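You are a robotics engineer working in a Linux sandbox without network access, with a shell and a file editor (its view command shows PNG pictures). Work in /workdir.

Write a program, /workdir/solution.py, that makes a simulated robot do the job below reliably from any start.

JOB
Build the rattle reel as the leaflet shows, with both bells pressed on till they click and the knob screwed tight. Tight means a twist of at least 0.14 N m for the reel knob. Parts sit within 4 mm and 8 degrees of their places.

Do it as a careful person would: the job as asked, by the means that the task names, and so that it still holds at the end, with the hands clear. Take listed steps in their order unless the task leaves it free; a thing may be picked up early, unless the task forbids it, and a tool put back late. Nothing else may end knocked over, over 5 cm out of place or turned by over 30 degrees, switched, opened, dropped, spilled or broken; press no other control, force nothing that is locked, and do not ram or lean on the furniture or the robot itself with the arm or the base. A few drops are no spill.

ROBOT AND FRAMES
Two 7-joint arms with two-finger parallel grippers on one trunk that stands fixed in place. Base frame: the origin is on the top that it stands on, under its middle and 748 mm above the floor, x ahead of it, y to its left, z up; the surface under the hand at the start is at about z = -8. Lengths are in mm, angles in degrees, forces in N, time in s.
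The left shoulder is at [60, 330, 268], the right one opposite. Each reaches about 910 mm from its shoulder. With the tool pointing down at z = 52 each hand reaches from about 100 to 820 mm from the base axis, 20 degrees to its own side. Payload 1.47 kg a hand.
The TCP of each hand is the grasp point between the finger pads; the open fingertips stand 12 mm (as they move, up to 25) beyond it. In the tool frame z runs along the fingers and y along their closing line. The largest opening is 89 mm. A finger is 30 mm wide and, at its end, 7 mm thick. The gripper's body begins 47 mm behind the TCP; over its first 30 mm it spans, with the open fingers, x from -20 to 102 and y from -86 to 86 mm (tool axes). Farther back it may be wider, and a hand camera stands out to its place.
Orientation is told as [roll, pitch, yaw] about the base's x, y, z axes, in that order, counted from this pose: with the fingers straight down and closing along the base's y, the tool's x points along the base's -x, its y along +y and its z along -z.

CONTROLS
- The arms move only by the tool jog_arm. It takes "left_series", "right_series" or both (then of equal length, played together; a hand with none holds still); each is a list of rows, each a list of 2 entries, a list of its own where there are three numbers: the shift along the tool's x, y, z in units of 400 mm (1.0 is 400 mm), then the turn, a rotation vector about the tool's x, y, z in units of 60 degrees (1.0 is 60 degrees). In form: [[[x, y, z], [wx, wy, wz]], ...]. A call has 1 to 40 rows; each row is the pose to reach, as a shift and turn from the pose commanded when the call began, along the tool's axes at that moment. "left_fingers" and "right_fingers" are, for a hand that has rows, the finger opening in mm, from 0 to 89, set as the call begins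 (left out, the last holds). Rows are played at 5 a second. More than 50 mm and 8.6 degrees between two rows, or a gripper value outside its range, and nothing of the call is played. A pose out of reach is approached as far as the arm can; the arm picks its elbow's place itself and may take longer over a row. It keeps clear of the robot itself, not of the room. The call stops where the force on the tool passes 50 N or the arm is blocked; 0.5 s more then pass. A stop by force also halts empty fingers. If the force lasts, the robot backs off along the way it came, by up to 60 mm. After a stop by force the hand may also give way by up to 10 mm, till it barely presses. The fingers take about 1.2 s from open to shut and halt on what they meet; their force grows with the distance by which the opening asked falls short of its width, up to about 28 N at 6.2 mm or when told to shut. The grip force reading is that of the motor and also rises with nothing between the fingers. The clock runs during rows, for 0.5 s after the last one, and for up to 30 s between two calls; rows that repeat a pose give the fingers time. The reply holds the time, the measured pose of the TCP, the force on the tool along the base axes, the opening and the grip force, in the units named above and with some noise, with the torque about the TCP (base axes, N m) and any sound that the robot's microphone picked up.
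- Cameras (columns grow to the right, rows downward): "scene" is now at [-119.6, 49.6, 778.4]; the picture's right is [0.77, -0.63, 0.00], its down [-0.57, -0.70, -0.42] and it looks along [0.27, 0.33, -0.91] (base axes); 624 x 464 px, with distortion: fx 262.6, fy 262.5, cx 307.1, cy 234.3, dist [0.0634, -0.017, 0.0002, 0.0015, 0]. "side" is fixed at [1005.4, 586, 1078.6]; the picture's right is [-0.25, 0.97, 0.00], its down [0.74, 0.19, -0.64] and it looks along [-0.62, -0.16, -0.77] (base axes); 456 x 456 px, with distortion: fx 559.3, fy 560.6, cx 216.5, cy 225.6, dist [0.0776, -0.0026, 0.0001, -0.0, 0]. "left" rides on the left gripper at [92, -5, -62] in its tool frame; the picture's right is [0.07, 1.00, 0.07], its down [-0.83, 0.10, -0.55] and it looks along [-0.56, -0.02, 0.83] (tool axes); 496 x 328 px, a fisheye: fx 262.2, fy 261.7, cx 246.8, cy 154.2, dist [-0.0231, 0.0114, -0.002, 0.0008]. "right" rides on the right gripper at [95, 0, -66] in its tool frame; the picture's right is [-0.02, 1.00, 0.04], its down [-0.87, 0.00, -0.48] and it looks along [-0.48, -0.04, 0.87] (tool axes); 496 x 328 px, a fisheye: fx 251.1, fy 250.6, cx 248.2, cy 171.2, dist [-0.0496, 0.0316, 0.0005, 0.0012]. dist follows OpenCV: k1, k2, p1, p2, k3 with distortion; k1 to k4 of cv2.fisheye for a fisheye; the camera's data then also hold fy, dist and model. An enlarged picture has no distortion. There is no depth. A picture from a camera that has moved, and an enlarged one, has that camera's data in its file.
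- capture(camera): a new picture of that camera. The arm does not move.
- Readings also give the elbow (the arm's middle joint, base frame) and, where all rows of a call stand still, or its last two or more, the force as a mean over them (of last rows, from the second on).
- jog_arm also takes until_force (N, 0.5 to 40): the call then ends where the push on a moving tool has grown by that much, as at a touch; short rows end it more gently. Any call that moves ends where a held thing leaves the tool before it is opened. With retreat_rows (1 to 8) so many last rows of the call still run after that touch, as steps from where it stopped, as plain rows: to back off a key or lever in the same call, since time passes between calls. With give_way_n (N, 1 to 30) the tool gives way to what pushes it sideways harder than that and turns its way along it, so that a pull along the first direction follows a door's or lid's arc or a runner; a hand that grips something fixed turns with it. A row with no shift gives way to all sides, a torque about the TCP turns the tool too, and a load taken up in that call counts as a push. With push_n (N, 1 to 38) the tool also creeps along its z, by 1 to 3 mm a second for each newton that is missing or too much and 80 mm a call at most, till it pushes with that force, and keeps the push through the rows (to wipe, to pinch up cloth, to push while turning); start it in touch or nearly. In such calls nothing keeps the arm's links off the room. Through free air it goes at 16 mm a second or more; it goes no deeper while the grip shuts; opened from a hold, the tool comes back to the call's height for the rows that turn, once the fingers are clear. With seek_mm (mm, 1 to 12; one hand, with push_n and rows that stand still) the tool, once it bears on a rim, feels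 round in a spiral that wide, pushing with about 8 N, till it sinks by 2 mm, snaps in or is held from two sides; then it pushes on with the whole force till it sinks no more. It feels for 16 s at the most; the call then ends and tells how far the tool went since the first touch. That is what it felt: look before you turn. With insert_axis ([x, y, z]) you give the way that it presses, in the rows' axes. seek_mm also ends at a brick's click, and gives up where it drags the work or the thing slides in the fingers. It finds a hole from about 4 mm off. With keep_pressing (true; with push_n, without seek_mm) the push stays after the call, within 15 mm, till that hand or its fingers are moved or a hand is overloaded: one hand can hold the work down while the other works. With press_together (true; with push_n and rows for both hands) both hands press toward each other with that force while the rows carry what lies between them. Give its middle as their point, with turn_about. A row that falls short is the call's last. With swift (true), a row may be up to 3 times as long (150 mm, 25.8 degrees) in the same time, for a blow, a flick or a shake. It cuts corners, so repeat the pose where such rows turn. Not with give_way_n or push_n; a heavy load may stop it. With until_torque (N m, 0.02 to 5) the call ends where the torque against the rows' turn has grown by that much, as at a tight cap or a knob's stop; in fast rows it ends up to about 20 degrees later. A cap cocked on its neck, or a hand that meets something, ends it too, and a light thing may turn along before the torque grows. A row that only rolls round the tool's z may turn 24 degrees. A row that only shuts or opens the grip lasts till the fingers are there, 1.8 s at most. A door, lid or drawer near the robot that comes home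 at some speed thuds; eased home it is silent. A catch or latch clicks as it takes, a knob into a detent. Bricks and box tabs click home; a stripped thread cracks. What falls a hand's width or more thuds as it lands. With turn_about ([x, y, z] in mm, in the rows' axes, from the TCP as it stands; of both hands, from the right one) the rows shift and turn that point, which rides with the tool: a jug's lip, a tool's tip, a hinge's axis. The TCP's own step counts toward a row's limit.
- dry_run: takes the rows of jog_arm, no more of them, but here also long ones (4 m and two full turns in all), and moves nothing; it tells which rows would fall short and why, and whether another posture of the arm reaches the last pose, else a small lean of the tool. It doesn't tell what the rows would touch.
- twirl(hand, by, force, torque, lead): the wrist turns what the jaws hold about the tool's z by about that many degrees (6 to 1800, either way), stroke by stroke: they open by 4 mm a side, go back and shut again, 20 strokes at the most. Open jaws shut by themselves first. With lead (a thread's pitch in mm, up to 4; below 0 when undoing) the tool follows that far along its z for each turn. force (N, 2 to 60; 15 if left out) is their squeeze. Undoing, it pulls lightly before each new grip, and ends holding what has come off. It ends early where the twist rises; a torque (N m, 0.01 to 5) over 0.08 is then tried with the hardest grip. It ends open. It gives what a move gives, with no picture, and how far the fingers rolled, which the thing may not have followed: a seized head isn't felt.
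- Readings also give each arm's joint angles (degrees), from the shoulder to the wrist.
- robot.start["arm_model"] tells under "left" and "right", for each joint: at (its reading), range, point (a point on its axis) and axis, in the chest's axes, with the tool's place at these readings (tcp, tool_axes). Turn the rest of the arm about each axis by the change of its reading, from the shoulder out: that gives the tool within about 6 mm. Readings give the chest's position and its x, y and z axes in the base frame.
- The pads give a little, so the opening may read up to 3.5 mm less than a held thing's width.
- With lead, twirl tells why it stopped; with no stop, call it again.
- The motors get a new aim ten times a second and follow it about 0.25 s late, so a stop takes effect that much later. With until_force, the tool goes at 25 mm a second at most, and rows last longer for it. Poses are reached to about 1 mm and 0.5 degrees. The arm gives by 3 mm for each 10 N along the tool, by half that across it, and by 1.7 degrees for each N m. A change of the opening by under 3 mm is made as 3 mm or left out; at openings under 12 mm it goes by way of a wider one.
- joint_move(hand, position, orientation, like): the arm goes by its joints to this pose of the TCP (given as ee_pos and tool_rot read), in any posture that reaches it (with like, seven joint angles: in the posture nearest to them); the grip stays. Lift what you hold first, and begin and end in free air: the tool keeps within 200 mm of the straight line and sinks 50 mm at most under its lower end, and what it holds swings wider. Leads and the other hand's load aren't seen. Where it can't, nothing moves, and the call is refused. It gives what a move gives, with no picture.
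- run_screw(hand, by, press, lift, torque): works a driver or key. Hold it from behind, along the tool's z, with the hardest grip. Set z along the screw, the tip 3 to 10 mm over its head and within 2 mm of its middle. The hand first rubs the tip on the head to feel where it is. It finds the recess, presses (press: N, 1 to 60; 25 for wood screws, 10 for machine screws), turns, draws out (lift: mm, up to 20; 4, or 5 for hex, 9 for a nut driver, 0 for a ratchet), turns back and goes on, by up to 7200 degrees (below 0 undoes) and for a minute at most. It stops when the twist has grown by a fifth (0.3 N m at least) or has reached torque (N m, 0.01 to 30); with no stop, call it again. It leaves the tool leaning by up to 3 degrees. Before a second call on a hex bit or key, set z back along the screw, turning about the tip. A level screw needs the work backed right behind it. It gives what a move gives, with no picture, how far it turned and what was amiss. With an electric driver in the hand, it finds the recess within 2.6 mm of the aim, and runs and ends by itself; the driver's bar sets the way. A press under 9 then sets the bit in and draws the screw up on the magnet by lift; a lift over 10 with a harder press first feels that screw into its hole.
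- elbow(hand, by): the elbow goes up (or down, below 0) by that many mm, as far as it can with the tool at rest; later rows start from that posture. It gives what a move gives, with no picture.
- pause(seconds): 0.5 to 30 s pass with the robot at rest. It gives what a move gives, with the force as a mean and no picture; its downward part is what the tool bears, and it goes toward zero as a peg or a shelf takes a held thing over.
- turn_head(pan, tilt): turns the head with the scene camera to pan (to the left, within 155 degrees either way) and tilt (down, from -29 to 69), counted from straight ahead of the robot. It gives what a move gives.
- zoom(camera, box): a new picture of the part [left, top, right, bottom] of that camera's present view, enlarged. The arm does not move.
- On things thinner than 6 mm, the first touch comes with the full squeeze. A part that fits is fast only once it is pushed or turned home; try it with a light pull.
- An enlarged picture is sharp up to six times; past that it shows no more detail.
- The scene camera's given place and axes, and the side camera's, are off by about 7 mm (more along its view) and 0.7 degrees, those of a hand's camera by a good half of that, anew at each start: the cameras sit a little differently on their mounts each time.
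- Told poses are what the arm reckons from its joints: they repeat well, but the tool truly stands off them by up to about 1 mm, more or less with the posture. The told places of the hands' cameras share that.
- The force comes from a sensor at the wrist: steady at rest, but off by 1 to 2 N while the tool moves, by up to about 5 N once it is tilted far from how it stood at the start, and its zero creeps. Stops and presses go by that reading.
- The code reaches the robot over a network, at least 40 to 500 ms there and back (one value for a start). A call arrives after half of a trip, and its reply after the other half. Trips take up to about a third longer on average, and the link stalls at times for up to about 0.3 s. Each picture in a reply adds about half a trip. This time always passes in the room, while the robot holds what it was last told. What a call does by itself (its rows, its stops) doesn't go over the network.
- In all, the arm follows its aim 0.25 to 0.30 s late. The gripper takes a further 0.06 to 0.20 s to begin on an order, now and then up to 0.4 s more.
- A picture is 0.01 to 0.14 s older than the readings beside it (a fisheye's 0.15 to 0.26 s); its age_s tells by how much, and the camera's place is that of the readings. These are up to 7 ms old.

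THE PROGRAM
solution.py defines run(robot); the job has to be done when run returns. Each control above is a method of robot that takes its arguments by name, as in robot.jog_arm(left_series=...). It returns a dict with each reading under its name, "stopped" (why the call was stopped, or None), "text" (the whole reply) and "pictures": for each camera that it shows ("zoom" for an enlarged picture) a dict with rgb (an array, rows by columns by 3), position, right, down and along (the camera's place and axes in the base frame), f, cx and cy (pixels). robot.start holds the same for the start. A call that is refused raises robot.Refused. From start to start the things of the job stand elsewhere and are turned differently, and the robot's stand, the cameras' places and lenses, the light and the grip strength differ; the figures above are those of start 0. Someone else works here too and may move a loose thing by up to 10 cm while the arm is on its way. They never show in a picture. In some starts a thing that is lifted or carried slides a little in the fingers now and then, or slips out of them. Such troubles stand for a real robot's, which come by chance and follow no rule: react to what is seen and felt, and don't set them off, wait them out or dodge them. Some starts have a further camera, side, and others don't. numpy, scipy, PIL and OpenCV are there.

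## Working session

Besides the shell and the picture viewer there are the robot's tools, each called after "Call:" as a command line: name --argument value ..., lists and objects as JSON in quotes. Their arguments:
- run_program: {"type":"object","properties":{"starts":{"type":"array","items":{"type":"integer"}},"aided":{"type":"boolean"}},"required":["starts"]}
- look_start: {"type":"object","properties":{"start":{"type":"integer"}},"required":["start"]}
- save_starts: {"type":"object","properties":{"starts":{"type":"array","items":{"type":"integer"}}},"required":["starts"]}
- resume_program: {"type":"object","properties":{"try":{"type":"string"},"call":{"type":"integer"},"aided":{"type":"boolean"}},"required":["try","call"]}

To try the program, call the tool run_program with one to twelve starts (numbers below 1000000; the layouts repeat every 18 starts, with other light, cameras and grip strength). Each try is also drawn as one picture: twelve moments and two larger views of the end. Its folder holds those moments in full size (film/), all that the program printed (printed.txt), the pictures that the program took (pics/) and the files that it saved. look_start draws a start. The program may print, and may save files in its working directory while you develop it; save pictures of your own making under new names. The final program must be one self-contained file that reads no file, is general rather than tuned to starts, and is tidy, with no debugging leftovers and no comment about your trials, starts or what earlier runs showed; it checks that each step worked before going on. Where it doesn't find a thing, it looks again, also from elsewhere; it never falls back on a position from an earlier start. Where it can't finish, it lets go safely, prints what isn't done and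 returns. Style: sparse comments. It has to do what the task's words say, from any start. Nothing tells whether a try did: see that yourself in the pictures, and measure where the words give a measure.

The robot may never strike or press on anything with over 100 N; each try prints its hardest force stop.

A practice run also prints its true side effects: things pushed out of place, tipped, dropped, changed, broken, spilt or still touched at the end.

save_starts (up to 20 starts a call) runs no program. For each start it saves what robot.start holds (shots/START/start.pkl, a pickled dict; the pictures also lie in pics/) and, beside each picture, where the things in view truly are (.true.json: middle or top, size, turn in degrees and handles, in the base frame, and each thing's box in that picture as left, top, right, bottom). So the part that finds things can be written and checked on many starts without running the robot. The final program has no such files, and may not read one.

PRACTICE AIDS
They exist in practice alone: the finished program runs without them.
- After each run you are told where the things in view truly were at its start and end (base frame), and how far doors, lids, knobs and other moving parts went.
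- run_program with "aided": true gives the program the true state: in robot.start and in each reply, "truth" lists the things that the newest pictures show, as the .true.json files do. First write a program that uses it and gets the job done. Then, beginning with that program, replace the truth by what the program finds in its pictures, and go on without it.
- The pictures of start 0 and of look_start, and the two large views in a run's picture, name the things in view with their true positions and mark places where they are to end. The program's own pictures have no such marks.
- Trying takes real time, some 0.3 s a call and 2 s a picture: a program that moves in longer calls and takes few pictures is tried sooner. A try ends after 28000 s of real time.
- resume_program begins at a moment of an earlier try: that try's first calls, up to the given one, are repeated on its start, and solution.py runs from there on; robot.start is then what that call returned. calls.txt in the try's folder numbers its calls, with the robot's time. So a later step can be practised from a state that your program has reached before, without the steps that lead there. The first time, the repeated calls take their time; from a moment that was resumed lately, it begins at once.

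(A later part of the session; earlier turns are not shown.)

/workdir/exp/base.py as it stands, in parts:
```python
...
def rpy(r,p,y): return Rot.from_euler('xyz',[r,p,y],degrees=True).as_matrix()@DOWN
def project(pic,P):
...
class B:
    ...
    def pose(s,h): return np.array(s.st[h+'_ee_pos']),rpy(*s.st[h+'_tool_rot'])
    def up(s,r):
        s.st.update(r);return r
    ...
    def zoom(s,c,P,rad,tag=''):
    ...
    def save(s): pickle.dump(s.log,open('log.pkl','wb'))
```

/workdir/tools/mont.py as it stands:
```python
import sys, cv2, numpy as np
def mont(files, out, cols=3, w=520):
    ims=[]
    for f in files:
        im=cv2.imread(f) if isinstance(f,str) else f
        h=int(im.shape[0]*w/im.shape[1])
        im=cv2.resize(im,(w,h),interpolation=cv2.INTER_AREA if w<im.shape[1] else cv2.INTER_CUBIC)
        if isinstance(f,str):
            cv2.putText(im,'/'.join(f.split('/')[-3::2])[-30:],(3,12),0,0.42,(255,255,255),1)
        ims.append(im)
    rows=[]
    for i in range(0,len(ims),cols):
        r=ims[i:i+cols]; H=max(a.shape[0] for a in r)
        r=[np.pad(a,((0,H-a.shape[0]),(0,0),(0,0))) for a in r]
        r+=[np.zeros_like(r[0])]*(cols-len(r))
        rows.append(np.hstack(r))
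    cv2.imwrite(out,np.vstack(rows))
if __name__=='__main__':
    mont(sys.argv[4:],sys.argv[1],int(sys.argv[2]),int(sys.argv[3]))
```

Call:
run_program --starts '[2]'

```text
start 2: the program ran to its end; ended at 36 s after 36 calls; force stops 0; side effects: none; picture: runs/003_start2/film.png
truly, at the start (base frame, mm): reel wall plate middle [276.0, -40.0, 58.0], turned -94.0 degrees; axle spacer middle [183.0, 120.0, 3.0], turned -139.0 degrees; pegged disc middle [407.0, 141.0, 11.0], turned -38.0 degrees; reel rung middle [310.0, -320.0, 26.0], turned 119.0 degrees; reel rung middle [139.0, -50.0, 26.0], turned 1.0 degrees; reel rung middle [474.0, -63.0, 26.0], turned 3.0 degrees; reel rung middle [419.0, -91.0, 26.0], turned 100.0 degrees; cover disc middle [227.0, 214.0, 9.0], turned -74.0 degrees; sleigh bell middle [453.0, -288.0, 6.0], turned 141.0 degrees; sleigh bell middle [293.0, -174.0, 6.0], turned -44.0 degrees; reel knob middle [432.0, 35.0, 6.0], turned -133.0 degrees; reel leaflet middle [624.0, -135.0, 119.0], turned -87.0 degrees; decoy wing middle [325.0, -520.0, 7.0], turned -127.0 degrees; decoy back middle [461.0, -547.0, 19.0], turned -132.0 degrees; decoy wing middle [239.0, -502.0, 7.0], turned -116.0 degrees
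truly, at the end (base frame, mm): reel wall plate middle [276.0, -40.0, 58.0], turned -94.0 degrees; axle spacer middle [183.0, 120.0, 3.0], turned -139.0 degrees; pegged disc middle [407.0, 141.0, 11.0], turned -38.0 degrees; reel rung middle [310.0, -320.0, 26.0], turned 119.0 degrees; reel rung middle [139.0, -50.0, 26.0], turned 1.0 degrees; reel rung middle [474.0, -63.0, 26.0], turned 3.0 degrees; reel rung middle [419.0, -91.0, 26.0], turned 100.0 degrees; cover disc middle [227.0, 214.0, 9.0], turned -74.0 degrees; sleigh bell middle [453.0, -288.0, 6.0], turned 141.0 degrees; sleigh bell middle [293.0, -174.0, 6.0], turned -44.0 degrees; reel knob middle [432.0, 35.0, 6.0], turned -133.0 degrees; reel leaflet middle [624.0, -135.0, 119.0], turned -87.0 degrees
aches the last pose from here)', 'pictures': {}}
left hand would fall short: row 1 (row 1: the arm would meet the robot's body; short by 105.0 mm and 0.0 degrees; no clear posture reaches the last pose from here)
left hand would fall short: row 1 (row 1: the arm would meet the robot's body; short by 28.0 mm and 0.0 degrees; no clear posture reaches the last pose from here)
every row is in reach
left hand would fall short: row 1 (row 1: joint 2, 7 at its end (1 is at the shoulder); short by 2.0 mm and 76.0 degrees; another posture of the arm reaches the last pose)
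every row is in reach
move right [ 330. -100.  250.] err [-5.7 -6.1  0.6] [ -6.9   6.8 -13.6] F [0.1, -0.9, -0.5] op 88.8 None q [99.5, -115.7, -65.0, 159.8, -73.0, 75.1, -175.2] t 15.3 
move left [330. 250. 200.] err [ 0.3 -0.8  0.4] [ 0.1 -0.2  0.2] F [0.0, -0.1, 0.0] op 0.0 None q [34.9, -38.7, -16.5, 153.8, -11.6, 64.0, -152.8] t 17.8 
zoom 5 side0_0 [237, 147, 373, 284] 3.09 times;  (496, 496, 3)
move left [330. 250. 200.] err [0.3 0.4 0.4] [0.1 0.3 0.2] F [0.0, -0.1, 0.2] op 30.0 None q [35.0, -38.3, -16.7, 153.5, -11.4, 64.4, -153.1] t 20.5 
zoom 6 side0_30 [237, 147, 373, 283] 3.12 times;  (496, 496, 3)
move left [330. 250. 200.] err [-0.7  0.1 -0.3] [-0.3 -0.1 -0.2] F [0.3, -0.1, 0.4] op 88.8 None q [35.0, -39.0, -16.8, 154.1, -11.5, 64.0, -153.4] t 23.1 
zoom 7 side0_89 [237, 147, 373, 283] 3.12 times;  (496, 496, 3)
move left [330. 250. 200.] err [0.1 0.2 1. ] [0.3 0.  5.2] F [0.1, -0.1, 0.0] op 0.0 None q [126.3, -115.4, -43.8, 143.7, -66.5, 137.4, -175.4] t 27.4 
zoom 8 side-90_0 [237, 148, 373, 284] 3.11 times;  (496, 496, 3)
move left [330. 250. 200.] err [-1.5 -0.9  1.8] [0.3 0.  4.7] F [0.2, 0.0, 0.3] op 30.0 None q [126.5, -115.3, -43.7, 143.7, -66.3, 137.3, -175.6] t 29.9 
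zoom 9 side-90_30 [238, 148, 374, 284] 3.11 times;  (496, 496, 3)
move left [330. 250. 200.] err [-1.4 -2.2  1.5] [0.3 0.  4.3] F [0.3, -0.3, 0.1] op 88.8 None q [127.3, -115.8, -43.3, 143.6, -66.4, 137.9, -175.5] t 31.7 
zoom 10 side-90_89 [237, 148, 374, 285] 3.08 times;  (496, 496, 3)
move left [330. 250. 300.] err [0.9 0.1 0.7] [0.2 0.1 0.1] F [0.3, -0.1, 0.0] op 88.8 None q [134.8, -100.1, -33.0, 128.7, -54.6, 139.2, -175.3] t 33.5 
move left [250. 250. 300.] err [46.  -0.2  0.5] [16.5 -6.6 25.3] F [0.7, 0.4, 0.6] op 88.8 None q [151.4, -115.7, -17.5, 129.0, -46.9, 147.4, -175.2] t 35.0 
zoom 12 mast [76, 140, 260, 324] 1.78 times;  (496, 496, 3)
zoom 14 mast [179, 0, 456, 294] 1.57 times;  (456, 456, 3)
```

```bash
cd /workdir; ls runs/003_start2 runs/003_start2/pics | head -60 | tr '\n' ' '; head -c 3500 runs/003_start2/printed.txt
cat > tools/logv.py <<'E'
import sys,pickle,cv2
sys.path.insert(0,'/workdir/tools')
from mont import mont
L=pickle.load(open(sys.argv[1]+'/log.pkl','rb'))
idx=eval('['+sys.argv[5]+']') if len(sys.argv)>5 else range(len(L))
ims=[]
for i in idx:
    im=L[i]['pic']['rgb'][:,:,::-1].copy()
    cv2.putText(im,f"{i} {L[i]['tag']}",(3,16),0,0.6,(255,255,0),2);ims.append(im)
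mont(ims,sys.argv[2],int(sys.argv[3]),int(sys.argv[4]))
E
python tools/logv.py runs/003_start2 tmp/a.png 4 440
```

```text
runs/003_start2: calls.txt film film.png log.pkl pics printed.txt solution.py  runs/003_start2/pics: 000_left.json 000_left.png 000_right.json 000_right.png 000_scene.json 000_scene.png 000_side.json 000_side.png 004_zoom.json 004_zoom.png 007_zoom.json 007_zoom.png 009_zoom.json 009_zoom.png 011_zoom.json 011_zoom.png 012_left.json 012_left.png 023_zoom.json 023_zoom.png 025_zoom.json 025_zoom.png 028_zoom.json 028_zoom.png 030_zoom.json 030_zoom.png 033_zoom.json 033_zoom.png 035_zoom.json 035_zoom.png 039_left.json 039_left.png 040_zoom.json 040_zoom.png 041_side.json 041_side.png 042_zoom.json 042_zoom.png /workdir/runs/003_start2
move left [330. 250. 250.] err [-0.3  0.4 -0.6] [ 0.1 -0.1 -0.3] F [0.1, -0.3, 0.4] op 88.8 None q [35.3, -40.8, -15.0, 147.0, -10.3, 73.0, -153.4] t 2.0 
t: 2.0
left_ee_pos: [329.7, 250.4, 249.4]
left_tool_rot: [0.1, -0.1, -0.3]
left_wrist_force: [0.1, -0.3, 0.4]
left_torque: [0.06, 0.01, 0.01]
left_opening: 88.8
left_gripper_force: 0.1
left_joint angles: [35.3, -40.8, -15.0, 147.0, -10.3, 73.0, -153.4]
left_elbow: [-57.1, 430.0, 523.0]
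right_ee_pos: [411.9, -210.4, 299.4]
right_tool_rot: [0.0, 0.1, 0.1]
right_wrist_force: [0.0, -0.1, 0.0]
right_torque: [0.01, -0.01, 0.0]
right_opening: 88.8
right_gripper_force: 0.0
right_joint angles: [65.2, -27.6, -37.7, 125.3, -16.8, 77.7, -145.6]
right_elbow: [48.1, -432.9, 546.9]
left joints allow a turn about the tool's z of: [90.0, -360.0]
chest position: [0.0, -0.2, 268.0]
chest axes: [[1.0, 0.0001, 0.0], [-0.0001, 1.0, 0.0], [0.0, 0.0, 1.0]]
head pan, tilt: [-3.0, 63.0] [] 1.1573326587677002
move right [ 300. -150.  250.] err [-0.2  0.  -0.3] [-0.1 -0.1  0.1] F [-0.2, -0.3, 0.1] op 88.8 None q [65.3, -38.4, -23.1, 144.1, -14.9, 72.5, -128.7] t 3.5 
move left [330.  249.9 249.6] err [0.  0.  0.1] [0. 0. 0.] F [0.1, 0.1, 0.4] op 88.8 None q [35.3, -40.7, -15.0, 146.9, -10.3, 73.1, -153.4] t 4.5 
zoom 0 fing89 [108, 96, 428, 328] 1.06 times;  (496, 496, 3)
move left [330.  249.9 249.7] err [ 0.   0.  -0.1] [0. 0. 0.] F [0.1, -0.1, 0.2] op 50.0 None q [35.3, -40.7, -15.0, 146.9, -10.3, 73.1, -153.4] t 6.5 
zoom 1 fing50 [108, 96, 428, 328] 1.06 times;  (496, 496, 3)
move left [330.  249.9 249.6] err [0. 0. 0.] [0. 0. 0.] F [0.1, -0.1, 0.2] op 20.0 None q [35.3, -40.7, -15.0, 146.9, -10.3, 73.1, -153.4] t 8.4 
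zoom 2 fing20 [188, 176, 348, 328] 2.47 times;  (496, 496, 3)
move left [330.  249.9 249.6] err [-0.1  0.  -0.1] [0. 0. 0.] F [-0.1, 0.0, 0.4] op 0.0 None q [35.3, -40.7, -15.0, 146.9, -10.3, 73.1, -153.4] t 10.2 
zoom 3 fing0 [188, 176, 348, 328] 2.47 times;  (496, 496, 3)
8.390946865081787
{'stopped': None, 'text': 'left hand would fall short: row 2 (row 2: joint 7 at its end (1 is at the shoulder); short by 392.0 mm and 0.0 degrees; no clear posture reaches the last pose from here)', 'left hand would fall short': 'row 2 (row 2: joint 7 at its end (1 is at the shoulder); short by 392.0 mm and 0.0 degrees; no clear posture reaches the last pose from here)', 'pictures': {}}
left hand would fall short: row 1 (row 1: the arm would meet the robot's body; short by 105.0 mm and 0.0 degrees; no clear posture reaches the last pose from here)
left hand would fall short: row 1 (row 1: the arm would meet the robot's body; short by 28.0 mm and 0.0 degrees; no clear posture reaches the last pose from here)
every row is in reach
left hand would fall short: row 1 (row 1: joint 2, 7 at its end (1 is at the shoulder); short by 2.0 mm and 76.0 degrees; another posture of the arm reaches the last pose)
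every row is in reach
move right [ 330. -100.  250.] err [-5.7 -6.1  0.6] [ -6.9   6.8 -13.6] F [0.1, -0.9, -0.5] op 88.8 None q [99.5, -115.7, -65.0, 159.8, -73.0, 75.1, -175.2] t 15.3 
move left [330. 250. 200.] err [ 0.3 -0.8  0.4] [ 0.1 -0.2  0.2] F [0.0, -0.1, 0.0] op 0.0 None q [34.9, -38.7, -16.5, 153.8, -11.6, 64.0, -152.8] t 17.8 
zoom 5 side0_0 [237, 147, 373, 284] 3.09 times;  (496, 496, 3)
move left [330. 250. 200.] err [0.3 0.4 0.4] [0.1 0.3 0.2] F [0.0, -0.1, 0.2] op 30.0 None q [35.0, -38.3, -16.7, 153.5, -11.4, 64.4, -153.1] t 20.5 
zoom 6 side0_30 [237, 147, 373, 283] 3.
```

View /workdir/tmp/a.png

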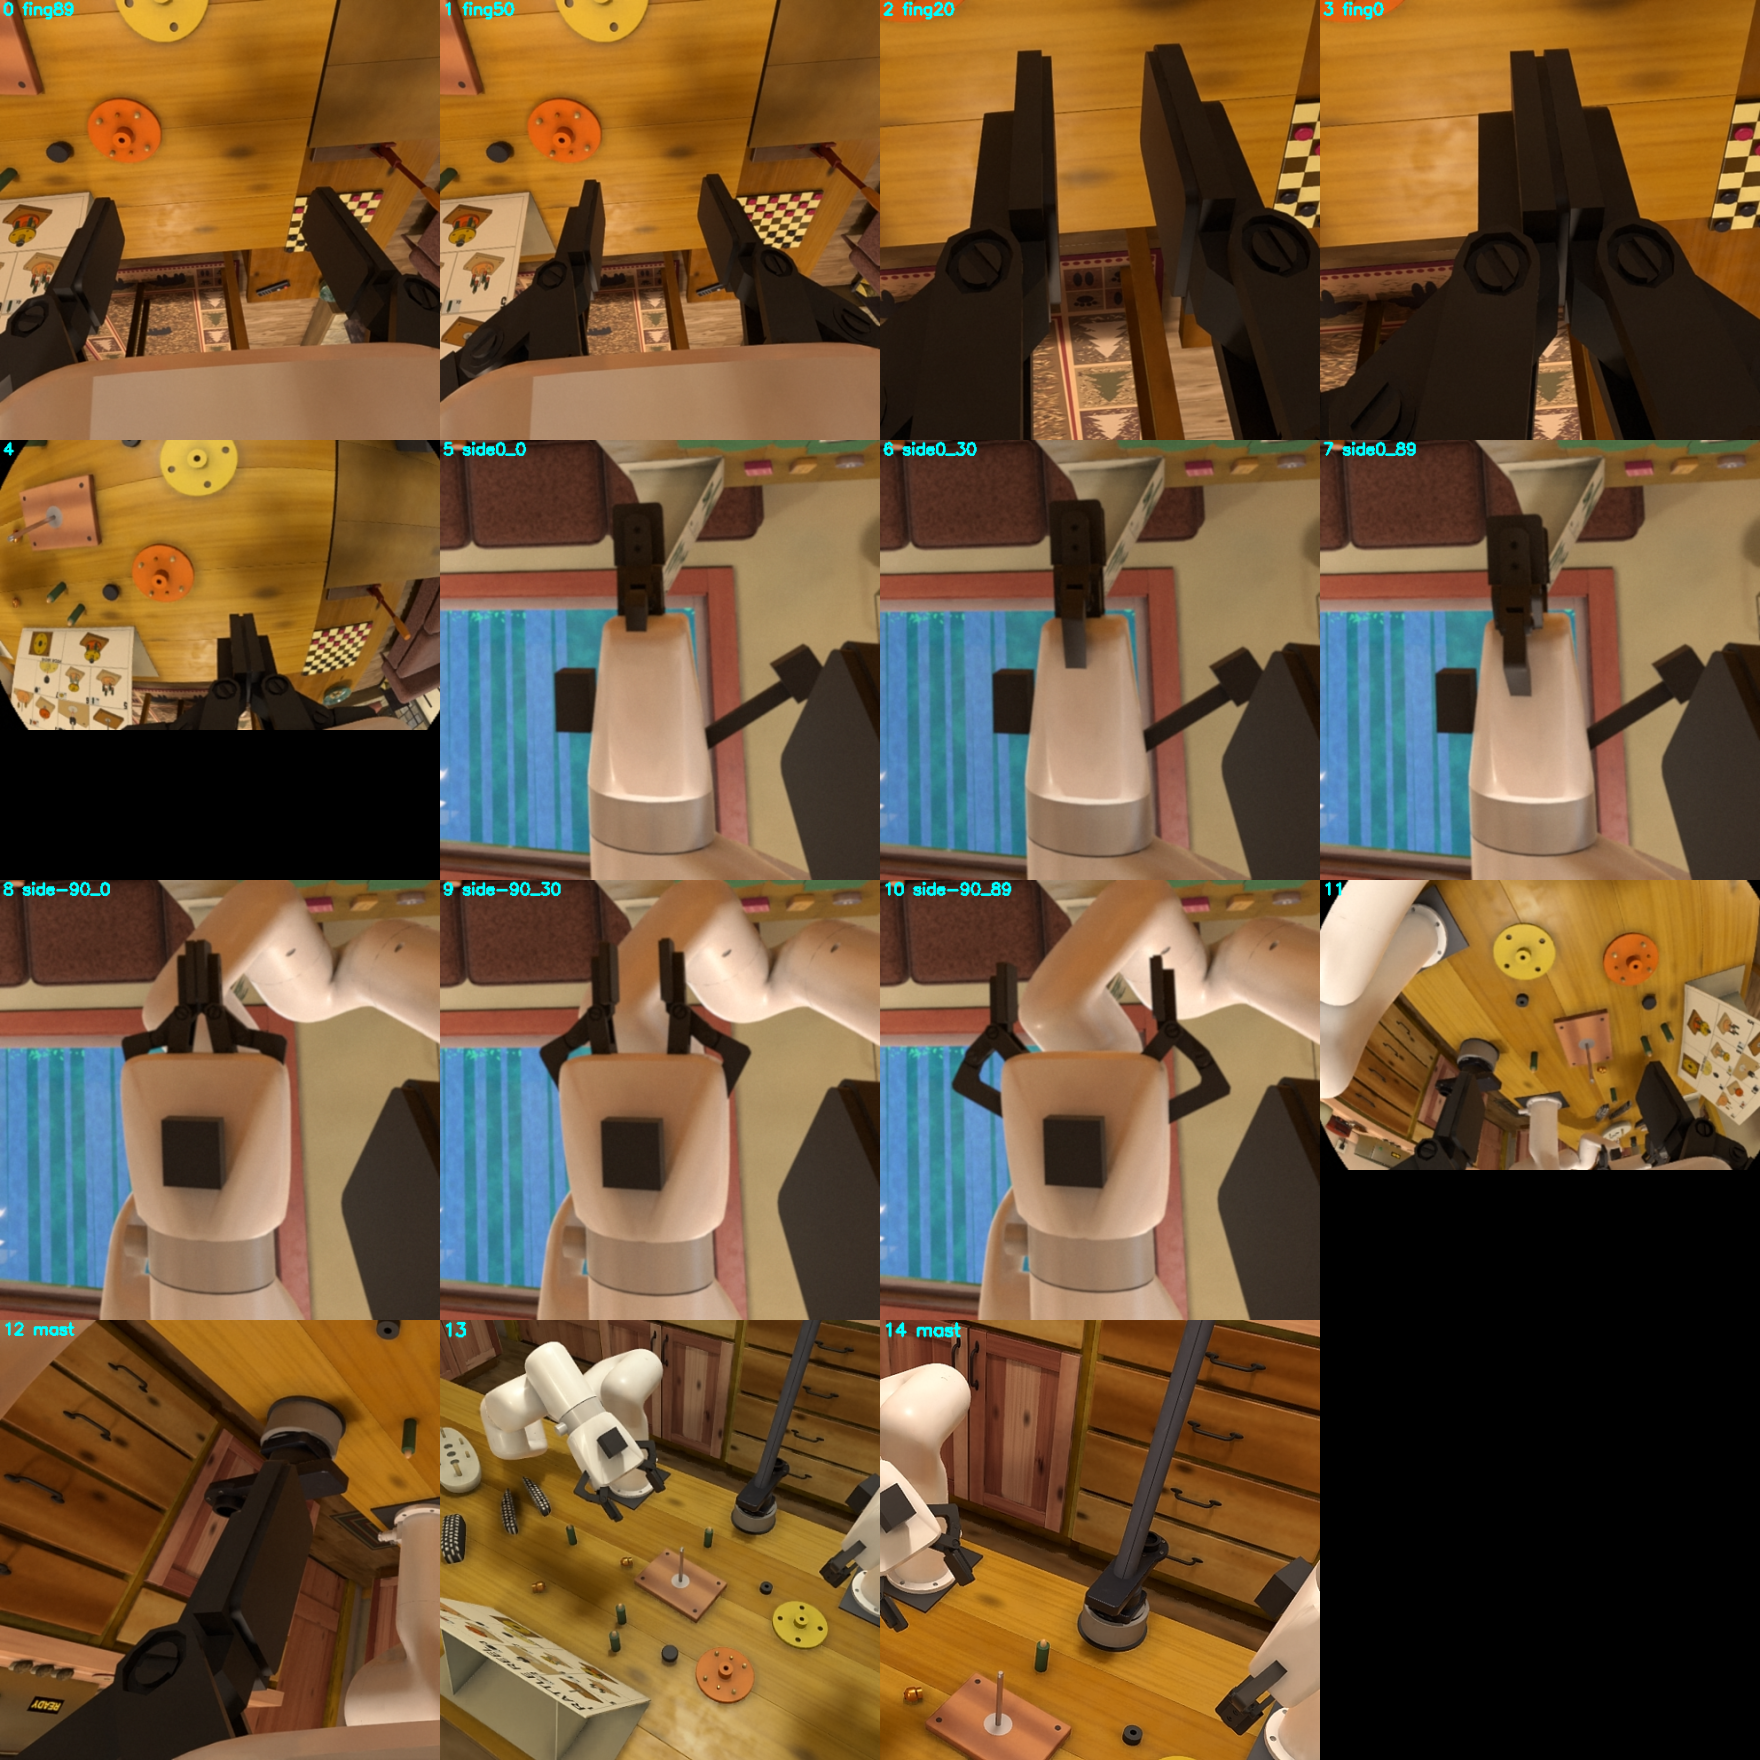

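```bash
cd /workdir; cat > tools/rect.py <<'E'
import sys;sys.path.insert(0,'/workdir/exp')
from base import *
def rect(pic,O,U,V,ur,vr,k=4,grid=10,lab=2):
    us=np.arange(ur[0],ur[1],1/k);vs=np.arange(vr[1],vr[0],-1/k)
    uu,vv=np.meshgrid(us,vs)
    P=np.array(O)+uu[...,None]*np.array(U)+vv[...,None]*np.array(V)
    m=project(pic,P.reshape(-1,3)).reshape(uu.shape+(2,)).astype('f4')
    im=cv2.remap(pic['rgb'][:,:,::-1],m[...,0],m[...,1],cv2.INTER_CUBIC)
    im=(255*(im/255.)**0.7).astype('u1')
    o=im.copy()
    for u in range(int(np.ceil(ur[0]/grid))*grid,int(ur[1]),grid):
        x=int(round((u-ur[0])*k));cv2.line(o,(x,0),(x,9999),(255,255,0),1)
        if u%(lab*grid)==0:
            for a in(o,im):cv2.putText(a,str(u),(x+1,10),0,0.35,(0,0,255),1)
    for v in range(int(np.ceil(vr[0]/grid))*grid,int(vr[1]),grid):
        y=int(round((vr[1]-v)*k));cv2.line(o,(0,y),(9999,y),(255,255,0),1)
        if v%(lab*grid)==0:
            for a in(o,im):cv2.putText(a,str(v),(0,y-1),0,0.35,(0,0,255),1)
    return cv2.addWeighted(im,.75,o,.25,0)
E
python - <<'E'
import sys;sys.path.insert(0,'/workdir/tools')
from rect import *
L=pickle.load(open('runs/003_start2/log.pkl','rb'))
ims=[]
for i,ax in((6,0),(9,1),(10,1)):
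    s=L[i]['st'];t=np.array(s['left_ee_pos']);R=rpy(*s['left_tool_rot'])
    ims.append(rect(L[i]['pic'],t,R[:,ax],R[:,2],(-70,120) if ax==0 else (-95,95),(-200,40),k=3))
cv2.imwrite('tmp/a.png',np.hstack(ims))
st=pickle.load(open('shots/2/start.pkl','rb'))
for h in('left','right'):
  m=st['arm_model'][h]
  def fk(q):
    R=np.eye(3);t=np.zeros(3);pts=[];axs=[]
    for a,p,d in zip(m['axis'],m['point'],np.radians(np.array(q)-m['at'])):
        pts.append(R@p+t);axs.append(R@a)
        Q=Rot.from_rotvec(np.array(a)/np.linalg.norm(a)*d).as_matrix();t=t+R@(p-Q@p);R=R@Q
    return R@m['tcp']+t+st['chest position'],R@np.array(m['tool_axes']).T,np.array(pts),np.array(axs)
  np.set_printoptions(precision=2,suppress=True)
  print(*fk(np.zeros(7)),sep='\n')
  for i in (0,5,8,11):
    s=L[i]['st'];p,R,_,_=fk(s[h+'_joint angles']);print(p-s[h+'_ee_pos'],Rot.from_matrix(R@rpy(*s[h+'_tool_rot']).T).as_rotvec(degrees=True))
E
```

```text
[ -41.    329.87 1150.33]
[[-1.  0.  0.]
 [-0. -1. -0.]
 [ 0.  0.  1.]]
[[ 60.   330.     0.  ]
 [ 60.   330.     0.  ]
 [ 60.04 329.96 292.99]
 [112.51 330.01 293.01]
 [ 34.98 330.04 635.53]
 [ 34.98 330.04 635.53]
 [-41.03 330.01 732.53]]
[[ 0.  0. -1.]
 [-0.  1.  0.]
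 [-0.  0. -1.]
 [-0.  1. -0.]
 [ 0.  0. -1.]
 [-0.  1. -0.]
 [-0.  0. -1.]]
[-0.26 -0.21 -0.03] [0.03 0.07 0.06]
[0.43 0.25 0.41] [-0.01 -0.05  0.01]
[-0.35  0.03 -0.13] [0.08 0.   0.03]
[0.01 0.07 0.09] [-0.04  0.04  0.07]
[ -41.03 -330.25 1150.4 ]
[[-1. -0. -0.]
 [ 0. -1. -0.]
 [-0. -0.  1.]]
[[  60.   -330.      0.  ]
 [  60.   -330.      0.  ]
 [  60.03 -329.99  293.07]
 [ 112.51 -330.03  293.07]
 [  35.   -330.04  635.57]
 [  35.   -330.04  635.57]
 [ -41.03 -330.02  732.6 ]]
[[ 0.  0.  1.]
 [ 0.  1.  0.]
 [-0.  0.  1.]
 [ 0.  1.  0.]
 [-0. -0.  1.]
 [ 0.  1.  0.]
 [-0. -0.  1.]]
[-0.17 -0.16 -0.02] [-0.03  0.05 -0.06]
[-0.36  0.08 -0.22] [-0.04  0.03  0.02]
[-0.26  0.08 -0.22] [-0.04  0.03  0.02]
[-0.26  0.18 -0.22] [-0.04  0.03  0.02]
```

View /workdir/tmp/a.png

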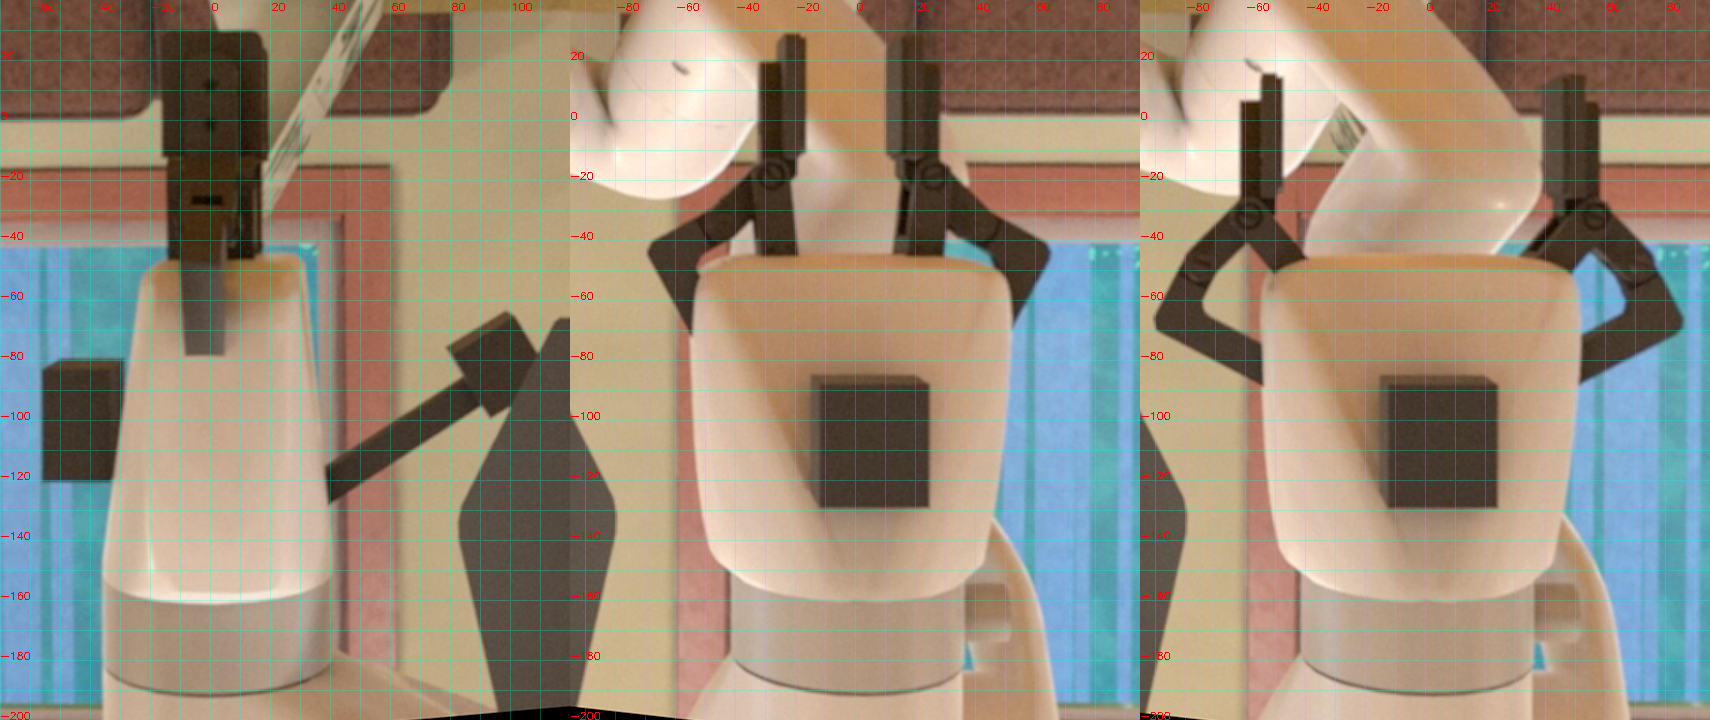

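```bash
cd /workdir; cat exp/base.py - > solution.py <<'E'
def run(robot):
    b=B(robot)
    h='left'
    t,R=b.pose(h)
    def go(p,R1,hold=0,step=40,v=True):
        nonlocal t,R
        p=np.array(p,float)
        d=R.T@(p-t);w=Rot.from_matrix(R.T@R1).as_rotvec(degrees=True)
        n=int(max(1,np.ceil(np.linalg.norm(d)/step),np.ceil(np.linalg.norm(w)/8)))
        rows=[[list(d*k/n/400),list(w*k/n/60)] for k in list(range(1,n+1))+[n]*hold]
        r=b.up(robot.jog_arm(left_series=rows));t,R=p,R1
        rep(p)
    def rep(p):
        a,A=b.pose(h);print(p,'err',np.round(a-t,1),np.round(Rot.from_matrix(A@R.T).as_rotvec(degrees=True),1),b.st['left_joint angles'],b.st['stopped'])
    go([330,150,250],rpy(0,0,30))
    b.up(robot.pause(seconds=1));rep('pause')
    go([300,100,200],rpy(0,0,30),hold=3)
    b.up(robot.pause(seconds=1));rep('pause')
    for d in ([.2,0,0],[.2,0,0],[.2,0,0],[.2,0,0],[.5,0,0],[-.5,0,0],[-.5,0,0],[-.5,0,0],[0,1,0],[0,-1,0],[0,0,-1],[0,0,-1],[0,0,-5],[0,0,-5],[0,0,-10],[0,0,10],[0,0,-10],[0,0,0]):
        go(t+d,R)
    T={}
    for x in robot.start['truth']:T.setdefault(x['name'],[]).append(np.array(x['centre']))
    o,A=b.cam[h]
    def look(P,dist,az,el,rad,tag,off=-15):
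        # camera at elevation el, on side az of the thing
        v=-np.array([np.cos(np.radians(az))*np.cos(np.radians(el)),np.sin(np.radians(az))*np.cos(np.radians(el)),np.sin(np.radians(el))])
        R1=rpy(0,-(90-el-30-off),az+180)
        p=P-v*dist-R1@o
        go(p,R1,hold=2)
        b.zoom(h,P,rad,tag)
    P=T['pegged disc'][0]
    look(P,200,180,88,62,'peg',off=-12);look(P,230,170,50,62,'peg',off=10);look(P,230,270,50,62,'peg',off=10)
    look(T['reel knob'][0],240,200,45,30,'knob',off=10)
    look(T['reel knob'][0],200,200,88,25,'knob',off=-12)
    look(T['reel rung'][3],260,170,45,45,'rung',off=10)
    go([350,0,250],rpy(0,0,30))
    P=T['reel wall plate'][0]
    for az in (170,220,270,320):
        look(P,240,az,62,105,'plate',off=0)
        b.zoom(h,P+[0,0,55],25,'tip')
    go([250,150,230],rpy(0,0,90))
    P=T['cover disc'][0]
    look(P,200,270,88,62,'cover',off=-12);look(P,230,220,50,62,'cover',off=10);look(P,230,330,50,62,'cover',off=10)
    look(T['axle spacer'][0],200,330,88,25,'spacer',off=-12)
    look(T['axle spacer'][0],200,380,45,25,'spacer',off=10)
    go([280,100,250],rpy(0,0,240))
    P=T['reel wall plate'][0]
    look(P,330,90,25,105,'plate',off=10);b.zoom(h,P+[0,0,55],25,'tip')
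    b.zoom(h,T['reel knob'][0],30,'knob');b.zoom(h,T['reel rung'][3],50,'rung');b.zoom(h,T['axle spacer'][0],30,'spacer');b.zoom(h,T['pegged disc'][0],55,'peg')
    go([280,0,260],rpy(0,0,225))
    P=T['sleigh bell'][1]
    look(P,250,45,88,25,'bell',off=-12);look(P,250,45,55,25,'bell',off=5);look(P,250,-30,55,25,'bell',off=5)
    b.save()
E
```

```text
(no output)
```

Call:
run_program --starts '[2]' --aided true

```text
start 2: the program ran to its end; ended at 91 s after 73 calls; force stops 0; side effects: none; picture: runs/004_start2/film.png
truly, at the start (base frame, mm): reel wall plate middle [276.0, -40.0, 58.0], turned -94.0 degrees; axle spacer middle [183.0, 120.0, 3.0], turned -139.0 degrees; pegged disc middle [407.0, 141.0, 11.0], turned -38.0 degrees; reel rung middle [310.0, -320.0, 26.0], turned 119.0 degrees; reel rung middle [139.0, -50.0, 26.0], turned 1.0 degrees; reel rung middle [474.0, -63.0, 26.0], turned 3.0 degrees; reel rung middle [419.0, -91.0, 26.0], turned 100.0 degrees; cover disc middle [227.0, 214.0, 9.0], turned -74.0 degrees; sleigh bell middle [453.0, -288.0, 6.0], turned 141.0 degrees; sleigh bell middle [293.0, -174.0, 6.0], turned -44.0 degrees; reel knob middle [432.0, 35.0, 6.0], turned -133.0 degrees; reel leaflet middle [624.0, -135.0, 119.0], turned -87.0 degrees; decoy wing middle [325.0, -520.0, 7.0], turned -127.0 degrees; decoy back middle [461.0, -547.0, 19.0], turned -132.0 degrees; decoy wing middle [239.0, -502.0, 7.0], turned -116.0 degrees
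truly, at the end (base frame, mm): reel wall plate middle [276.0, -40.0, 58.0], turned -94.0 degrees; axle spacer middle [183.0, 120.0, 3.0], turned -139.0 degrees; pegged disc middle [407.0, 141.0, 11.0], turned -38.0 degrees; reel rung middle [310.0, -320.0, 26.0], turned 119.0 degrees; reel rung middle [139.0, -50.0, 26.0], turned 1.0 degrees; reel rung middle [474.0, -63.0, 26.0], turned 3.0 degrees; reel rung middle [419.0, -91.0, 26.0], turned 100.0 degrees; cover disc middle [227.0, 214.0, 9.0], turned -74.0 degrees; sleigh bell middle [453.0, -288.0, 6.0], turned 141.0 degrees; sleigh bell middle [293.0, -174.0, 6.0], turned -44.0 degrees; reel knob middle [432.0, 35.0, 6.0], turned -133.0 degrees; decoy wing middle [239.0, -502.0, 7.0], turned -116.0 degrees; decoy wing middle [325.0, -520.0, 7.0], turned -127.0 degrees; reel leaflet middle [624.0, -135.0, 119.0], turned -87.0 degrees; decoy back middle [461.0, -547.0, 19.0], turned -132.0 degrees
1, 19.0] None
zoom 12 plate [143, 52, 357, 266] 1.98 times;  (496, 496, 3)
zoom 13 tip [220, 160, 283, 224] 7.53 times;  (496, 496, 3)
[250. 150. 230.] err [ 1.2 -0.1  0.4] [ 0.   0.1 -0.2] [42.2, -43.1, 0.9, 152.4, 0.7, 70.7, -47.6] None
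[221.51355136 271.39763887 123.67387294] err [ 0.6 -0.3  0.6] [ 0.   0.1 -0.1] [31.6, -84.9, -45.5, 180.8, -31.6, 76.1, -60.3] None
zoom 14 cover [173, 33, 324, 184] 2.83 times;  (496, 496, 3)
[175.61704821 178.04663415 121.03145364] err [ 0.8  0.7 -0. ] [ 0.1  0.1 -0.2] [76.6, -63.3, -29.5, 176.1, -28.6, 66.8, -65.7] None
zoom 15 cover [186, 135, 318, 267] 3.42 times;  (496, 496, 3)
[278.35911712 178.0125947  121.03145364] err [ 0.8  0.6 -0.1] [ 0.   0.  -0.1] [53.1, -34.3, -20.4, 165.0, -15.1, 48.7, 16.1] None
zoom 16 cover [188, 136, 319, 268] 3.44 times;  (496, 496, 3)
[130.5489623  143.94741553 117.67387294] err [ 1.  -0.  -0.3] [ 0.   0.  -0.1] [121.6, -92.7, -46.8, 181.0, -62.8, 92.6, 91.7] None
zoom 17 spacer [218, 79, 279, 140] 7.56 times;  (496, 496, 3)
[232.59900915 132.21400628  87.9471429 ] err [ 0.9  0.7 -0. ] [ 0.1 -0.2 -0.1] [116.1, -80.4, -74.4, 160.4, -67.9, 84.0, 116.6] None
zoom 18 spacer [223, 173, 283, 233] 7.57 times;  (496, 496, 3)
[280. 100. 250.] err [0.3 0.2 0.5] [ 0.  -0.1 -0.2] [122.9, -63.8, -52.0, 137.5, -45.2, 92.7, 150.5] None
[281.48644864 154.5961795  175.39499578] err [ 0.1  0.3 -0.1] [ 0.1 -0.1  0. ] [88.1, -91.3, -63.2, 163.8, -57.5, 74.6, 163.1] None
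zoom 19 plate [174, 124, 330, 280] 2.80 times;  (496, 496, 3)
zoom 20 tip [235, 222, 274, 261] 7.57 times;  (496, 496, 3)
zoom 21 knob [345, 111, 389, 155] 7.57 times;  (496, 496, 3)
zoom 22 rung [308, 162, 367, 221] 7.14 times;  (496, 496, 3)
zoom 23 spacer [126, 57, 183, 114] 6.21 times;  (496, 496, 3)
zoom 24 peg [327, 15, 432, 120] 2.72 times;  (496, 496, 3)
[280.   0. 260.] err [0.8 0.1 0.3] [0.2 0.2 0. ] [145.3, -55.6, -63.2, 122.9, -47.2, 90.5, 141.8] None
[ 257.52712891 -217.23188117  170.64341429] err [ 0.3  0.3 -0.9] [ 0.1  0.1 -0.1] [109.2, 39.8, -47.3, 83.9, 14.0, 74.0, 107.9] None
zoom 25 bell [224, 84, 273, 133] 7.57 times;  (496, 496, 3)
[ 337.9093489  -136.84966118  146.6292428 ] err [-48.9 -49.1  14.3] [ 7.1 -6.9  0. ] [107.6, 33.2, -47.7, 94.7, 16.0, 66.0, 102.1] None
zoom 26 bell [224, 112, 275, 162] 7.57 times;  (496, 496, 3)
[ 340.50786652 -207.76388473  146.6292428 ] err [-48.2 -48.5   6.3] [ 7.1 -7.  -0.2] [97.7, 46.5, -41.4, 72.3, 20.1, 74.2, 28.9] None
zoom 27 bell [189, 143, 236, 190] 7.57 times;  (496, 496, 3)
```

```bash
cd /workdir; head -40 runs/004_start2/printed.txt | cut -c1-170; python tools/logv.py runs/004_start2 tmp/a.png 6 300 "0,1,3,4,5,6,7,10,11,14,15,17,18,19,20,21,22,23,24,25,26,27"
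```

```text
[330. 150. 250.] err [ 0.   0.5 -0.1] [ 0.1 -0.   0. ] [37.4, -29.6, -3.1, 140.8, -1.8, 68.8, -114.7] None
pause err [ 0.1  0.1 -0.7] [ 0.1  0.  -0. ] [37.4, -29.5, -3.1, 140.8, -1.7, 68.8, -114.7] None
[300. 100. 200.] err [ 0.5 -0.3 -0.2] [ 0.1  0.  -0. ] [41.0, -25.0, 2.6, 145.9, 1.2, 59.2, -107.3] None
pause err [ 0.5 -0.3 -0.1] [ 0.1  0.  -0. ] [40.9, -25.0, 2.6, 145.8, 1.2, 59.3, -107.3] None
[300.2 100.  200. ] err [ 0.3 -0.3 -0.1] [ 0.1  0.  -0. ] [40.9, -25.0, 2.6, 145.8, 1.2, 59.3, -107.3] None
[300.4 100.  200. ] err [ 0.1 -0.3 -0.1] [ 0.1  0.  -0. ] [40.9, -25.0, 2.6, 145.8, 1.2, 59.3, -107.3] None
[300.6 100.  200. ] err [-0.1 -0.3 -0.1] [ 0.1  0.  -0. ] [40.9, -25.0, 2.6, 145.8, 1.2, 59.3, -107.3] None
[300.8 100.  200. ] err [-0.3 -0.3 -0.1] [ 0.1  0.  -0. ] [40.9, -25.0, 2.6, 145.8, 1.2, 59.3, -107.3] None
[301.3 100.  200. ] err [ 0.5 -0.5 -0.4] [ 0.1  0.  -0. ] [40.9, -24.8, 2.6, 145.7, 1.2, 59.2, -107.4] None
[300.8 100.  200. ] err [ 0.9 -0.5 -0.4] [ 0.1  0.  -0. ] [40.9, -24.9, 2.6, 145.7, 1.2, 59.2, -107.4] None
[300.3 100.  200. ] err [ 0.4 -0.4 -0.5] [ 0.1  0.  -0. ] [41.0, -25.0, 2.7, 145.9, 1.2, 59.2, -107.3] None
[299.8 100.  200. ] err [ 0.9 -0.4 -0.5] [ 0.1  0.  -0. ] [40.9, -25.0, 2.6, 145.9, 1.2, 59.2, -107.3] None
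[299.8 101.  200. ] err [ 0.9 -0.4 -0.6] [ 0.1  0.  -0. ] [40.9, -25.2, 2.6, 146.0, 1.2, 59.3, -107.4] None
[299.8 100.  200. ] err [ 0.8 -0.3 -0.6] [ 0.1  0.  -0. ] [40.9, -25.0, 2.6, 145.9, 1.2, 59.2, -107.3] None
[299.8 100.  199. ] err [ 1.1 -0.3 -0.5] [ 0.1  0.  -0. ] [40.9, -24.9, 2.6, 146.0, 1.2, 59.0, -107.3] None
[299.8 100.  198. ] err [ 0.9 -0.4 -0.7] [ 0.1  0.  -0. ] [40.9, -24.8, 2.6, 146.1, 1.2, 58.8, -107.3] None
[299.8 100.  193. ] err [ 0.5 -0.4 -0.4] [ 0.1 -0.   0. ] [41.0, -24.6, 2.7, 146.7, 1.2, 57.9, -107.3] None
[299.8 100.  188. ] err [ 0.2 -0.1  0. ] [ 0.1  0.  -0. ] [41.0, -24.2, 2.7, 147.3, 1.2, 57.1, -107.3] None
[299.8 100.  178. ] err [ 0.7 -0.1 -0.2] [0.2 0.1 0. ] [41.0, -23.3, 2.7, 148.3, 1.2, 55.1, -107.3] None
[299.8 100.  188. ] err [ 0.2  0.2 -0.1] [ 0.1  0.  -0. ] [41.0, -24.4, 2.7, 147.4, 1.2, 57.0, -107.3] None
[299.8 100.  178. ] err [ 0.6  0.  -0.2] [0.2 0.1 0. ] [41.0, -23.3, 2.7, 148.3, 1.2, 55.1, -107.3] None
[299.8 100.  178. ] err [ 0.5  0.1 -0.1] [ 0.1  0.  -0. ] [41.0, -23.4, 2.7, 148.4, 1.2, 55.1, -107.3] None
[464.39763887 146.48644864 125.67387294] err [ 0.6 -0.4 -0.7] [-0.   0.1  0.1] [33.3, 14.1, -12.4, 115.6, 9.5, 66.0, -164.1] None
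zoom 0 peg [172, 32, 324, 184] 2.81 times;  (496, 496, 3)
[346.42979912 157.2512466  123.03145364] err [ 0.9  0.5 -0. ] [ 0.   0.  -0.1] [37.6, -16.7, -6.8, 152.9, -2.8, 43.8, -156.9] None
zoom 1 peg [186, 135, 318, 267] 3.42 times;  (496, 496, 3)
[401.51355136  78.52799721 123.03145364] err [0.6 0.3 0.2] [ 0.2 -0.1 -0. ] [32.1, 0.2, 4.2, 135.4, -0.4, 44.4, -53.3] None
zoom 2 peg [187, 135, 319, 267] 3.42 times;  (496, 496, 3)
[355.82246988  13.11220321 119.23141415] err [ 0.1 -0.  -0.4] [-0.   0.1 -0.2] [37.2, 1.3, 11.4, 135.5, -7.3, 41.6, -106.1] None
zoom 3 knob [222, 172, 283, 233] 7.57 times;  (496, 496, 3)
[484.05966175  59.78672398 120.67387294] err [ 0.5 -0.3 -0.5] [-0.1 -0.1 -0.1] [24.7, 21.2, 3.3, 106.7, 11.9, 63.3, -138.6] None
zoom 4 knob [218, 77, 279, 138] 7.53 times;  (496, 496, 3)
[328.15714052 -69.41086691 153.37354977] err [-0.1 -0.3 -0.3] [ 0.1 -0.1  0.1] [42.2, 5.3, 15.6, 124.7, -7.3, 47.0, -127.4] None
zoom 5 rung [210, 159, 295, 244] 5.53 times;  (496, 496, 3)
[350.   0. 250.] err [-0.1  0.4 -0.1] [0.1 0.1 0.3] [36.8, -6.6, 11.4, 120.4, 1.4, 66.1, -102.2] None
[247.80718757 -29.45776055 202.80839752] err [ 0.6  0.4 -0.8] [-0.  -0.2  0. ] [45.2, -10.0, 15.8, 131.6, 4.8, 59.3, -131.8] None
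zoom 6 plate [142, 51, 357, 266] 1.96 times;  (496, 496, 3)
zoom 7 tip [219, 160, 283, 223] 7.54 times;  (496, 496, 3)
[249.80218554 -54.8205264  202.80839752] err [ 0.4 -0.2 -0. ] [ 0.1 -0.   0.1] [41.9, -6.6, 20.3, 128.2, 4.9, 57.8, -80.4] None
zoom 8 plate [143, 52, 357, 266] 1.98 times;  (496, 496, 3)
```

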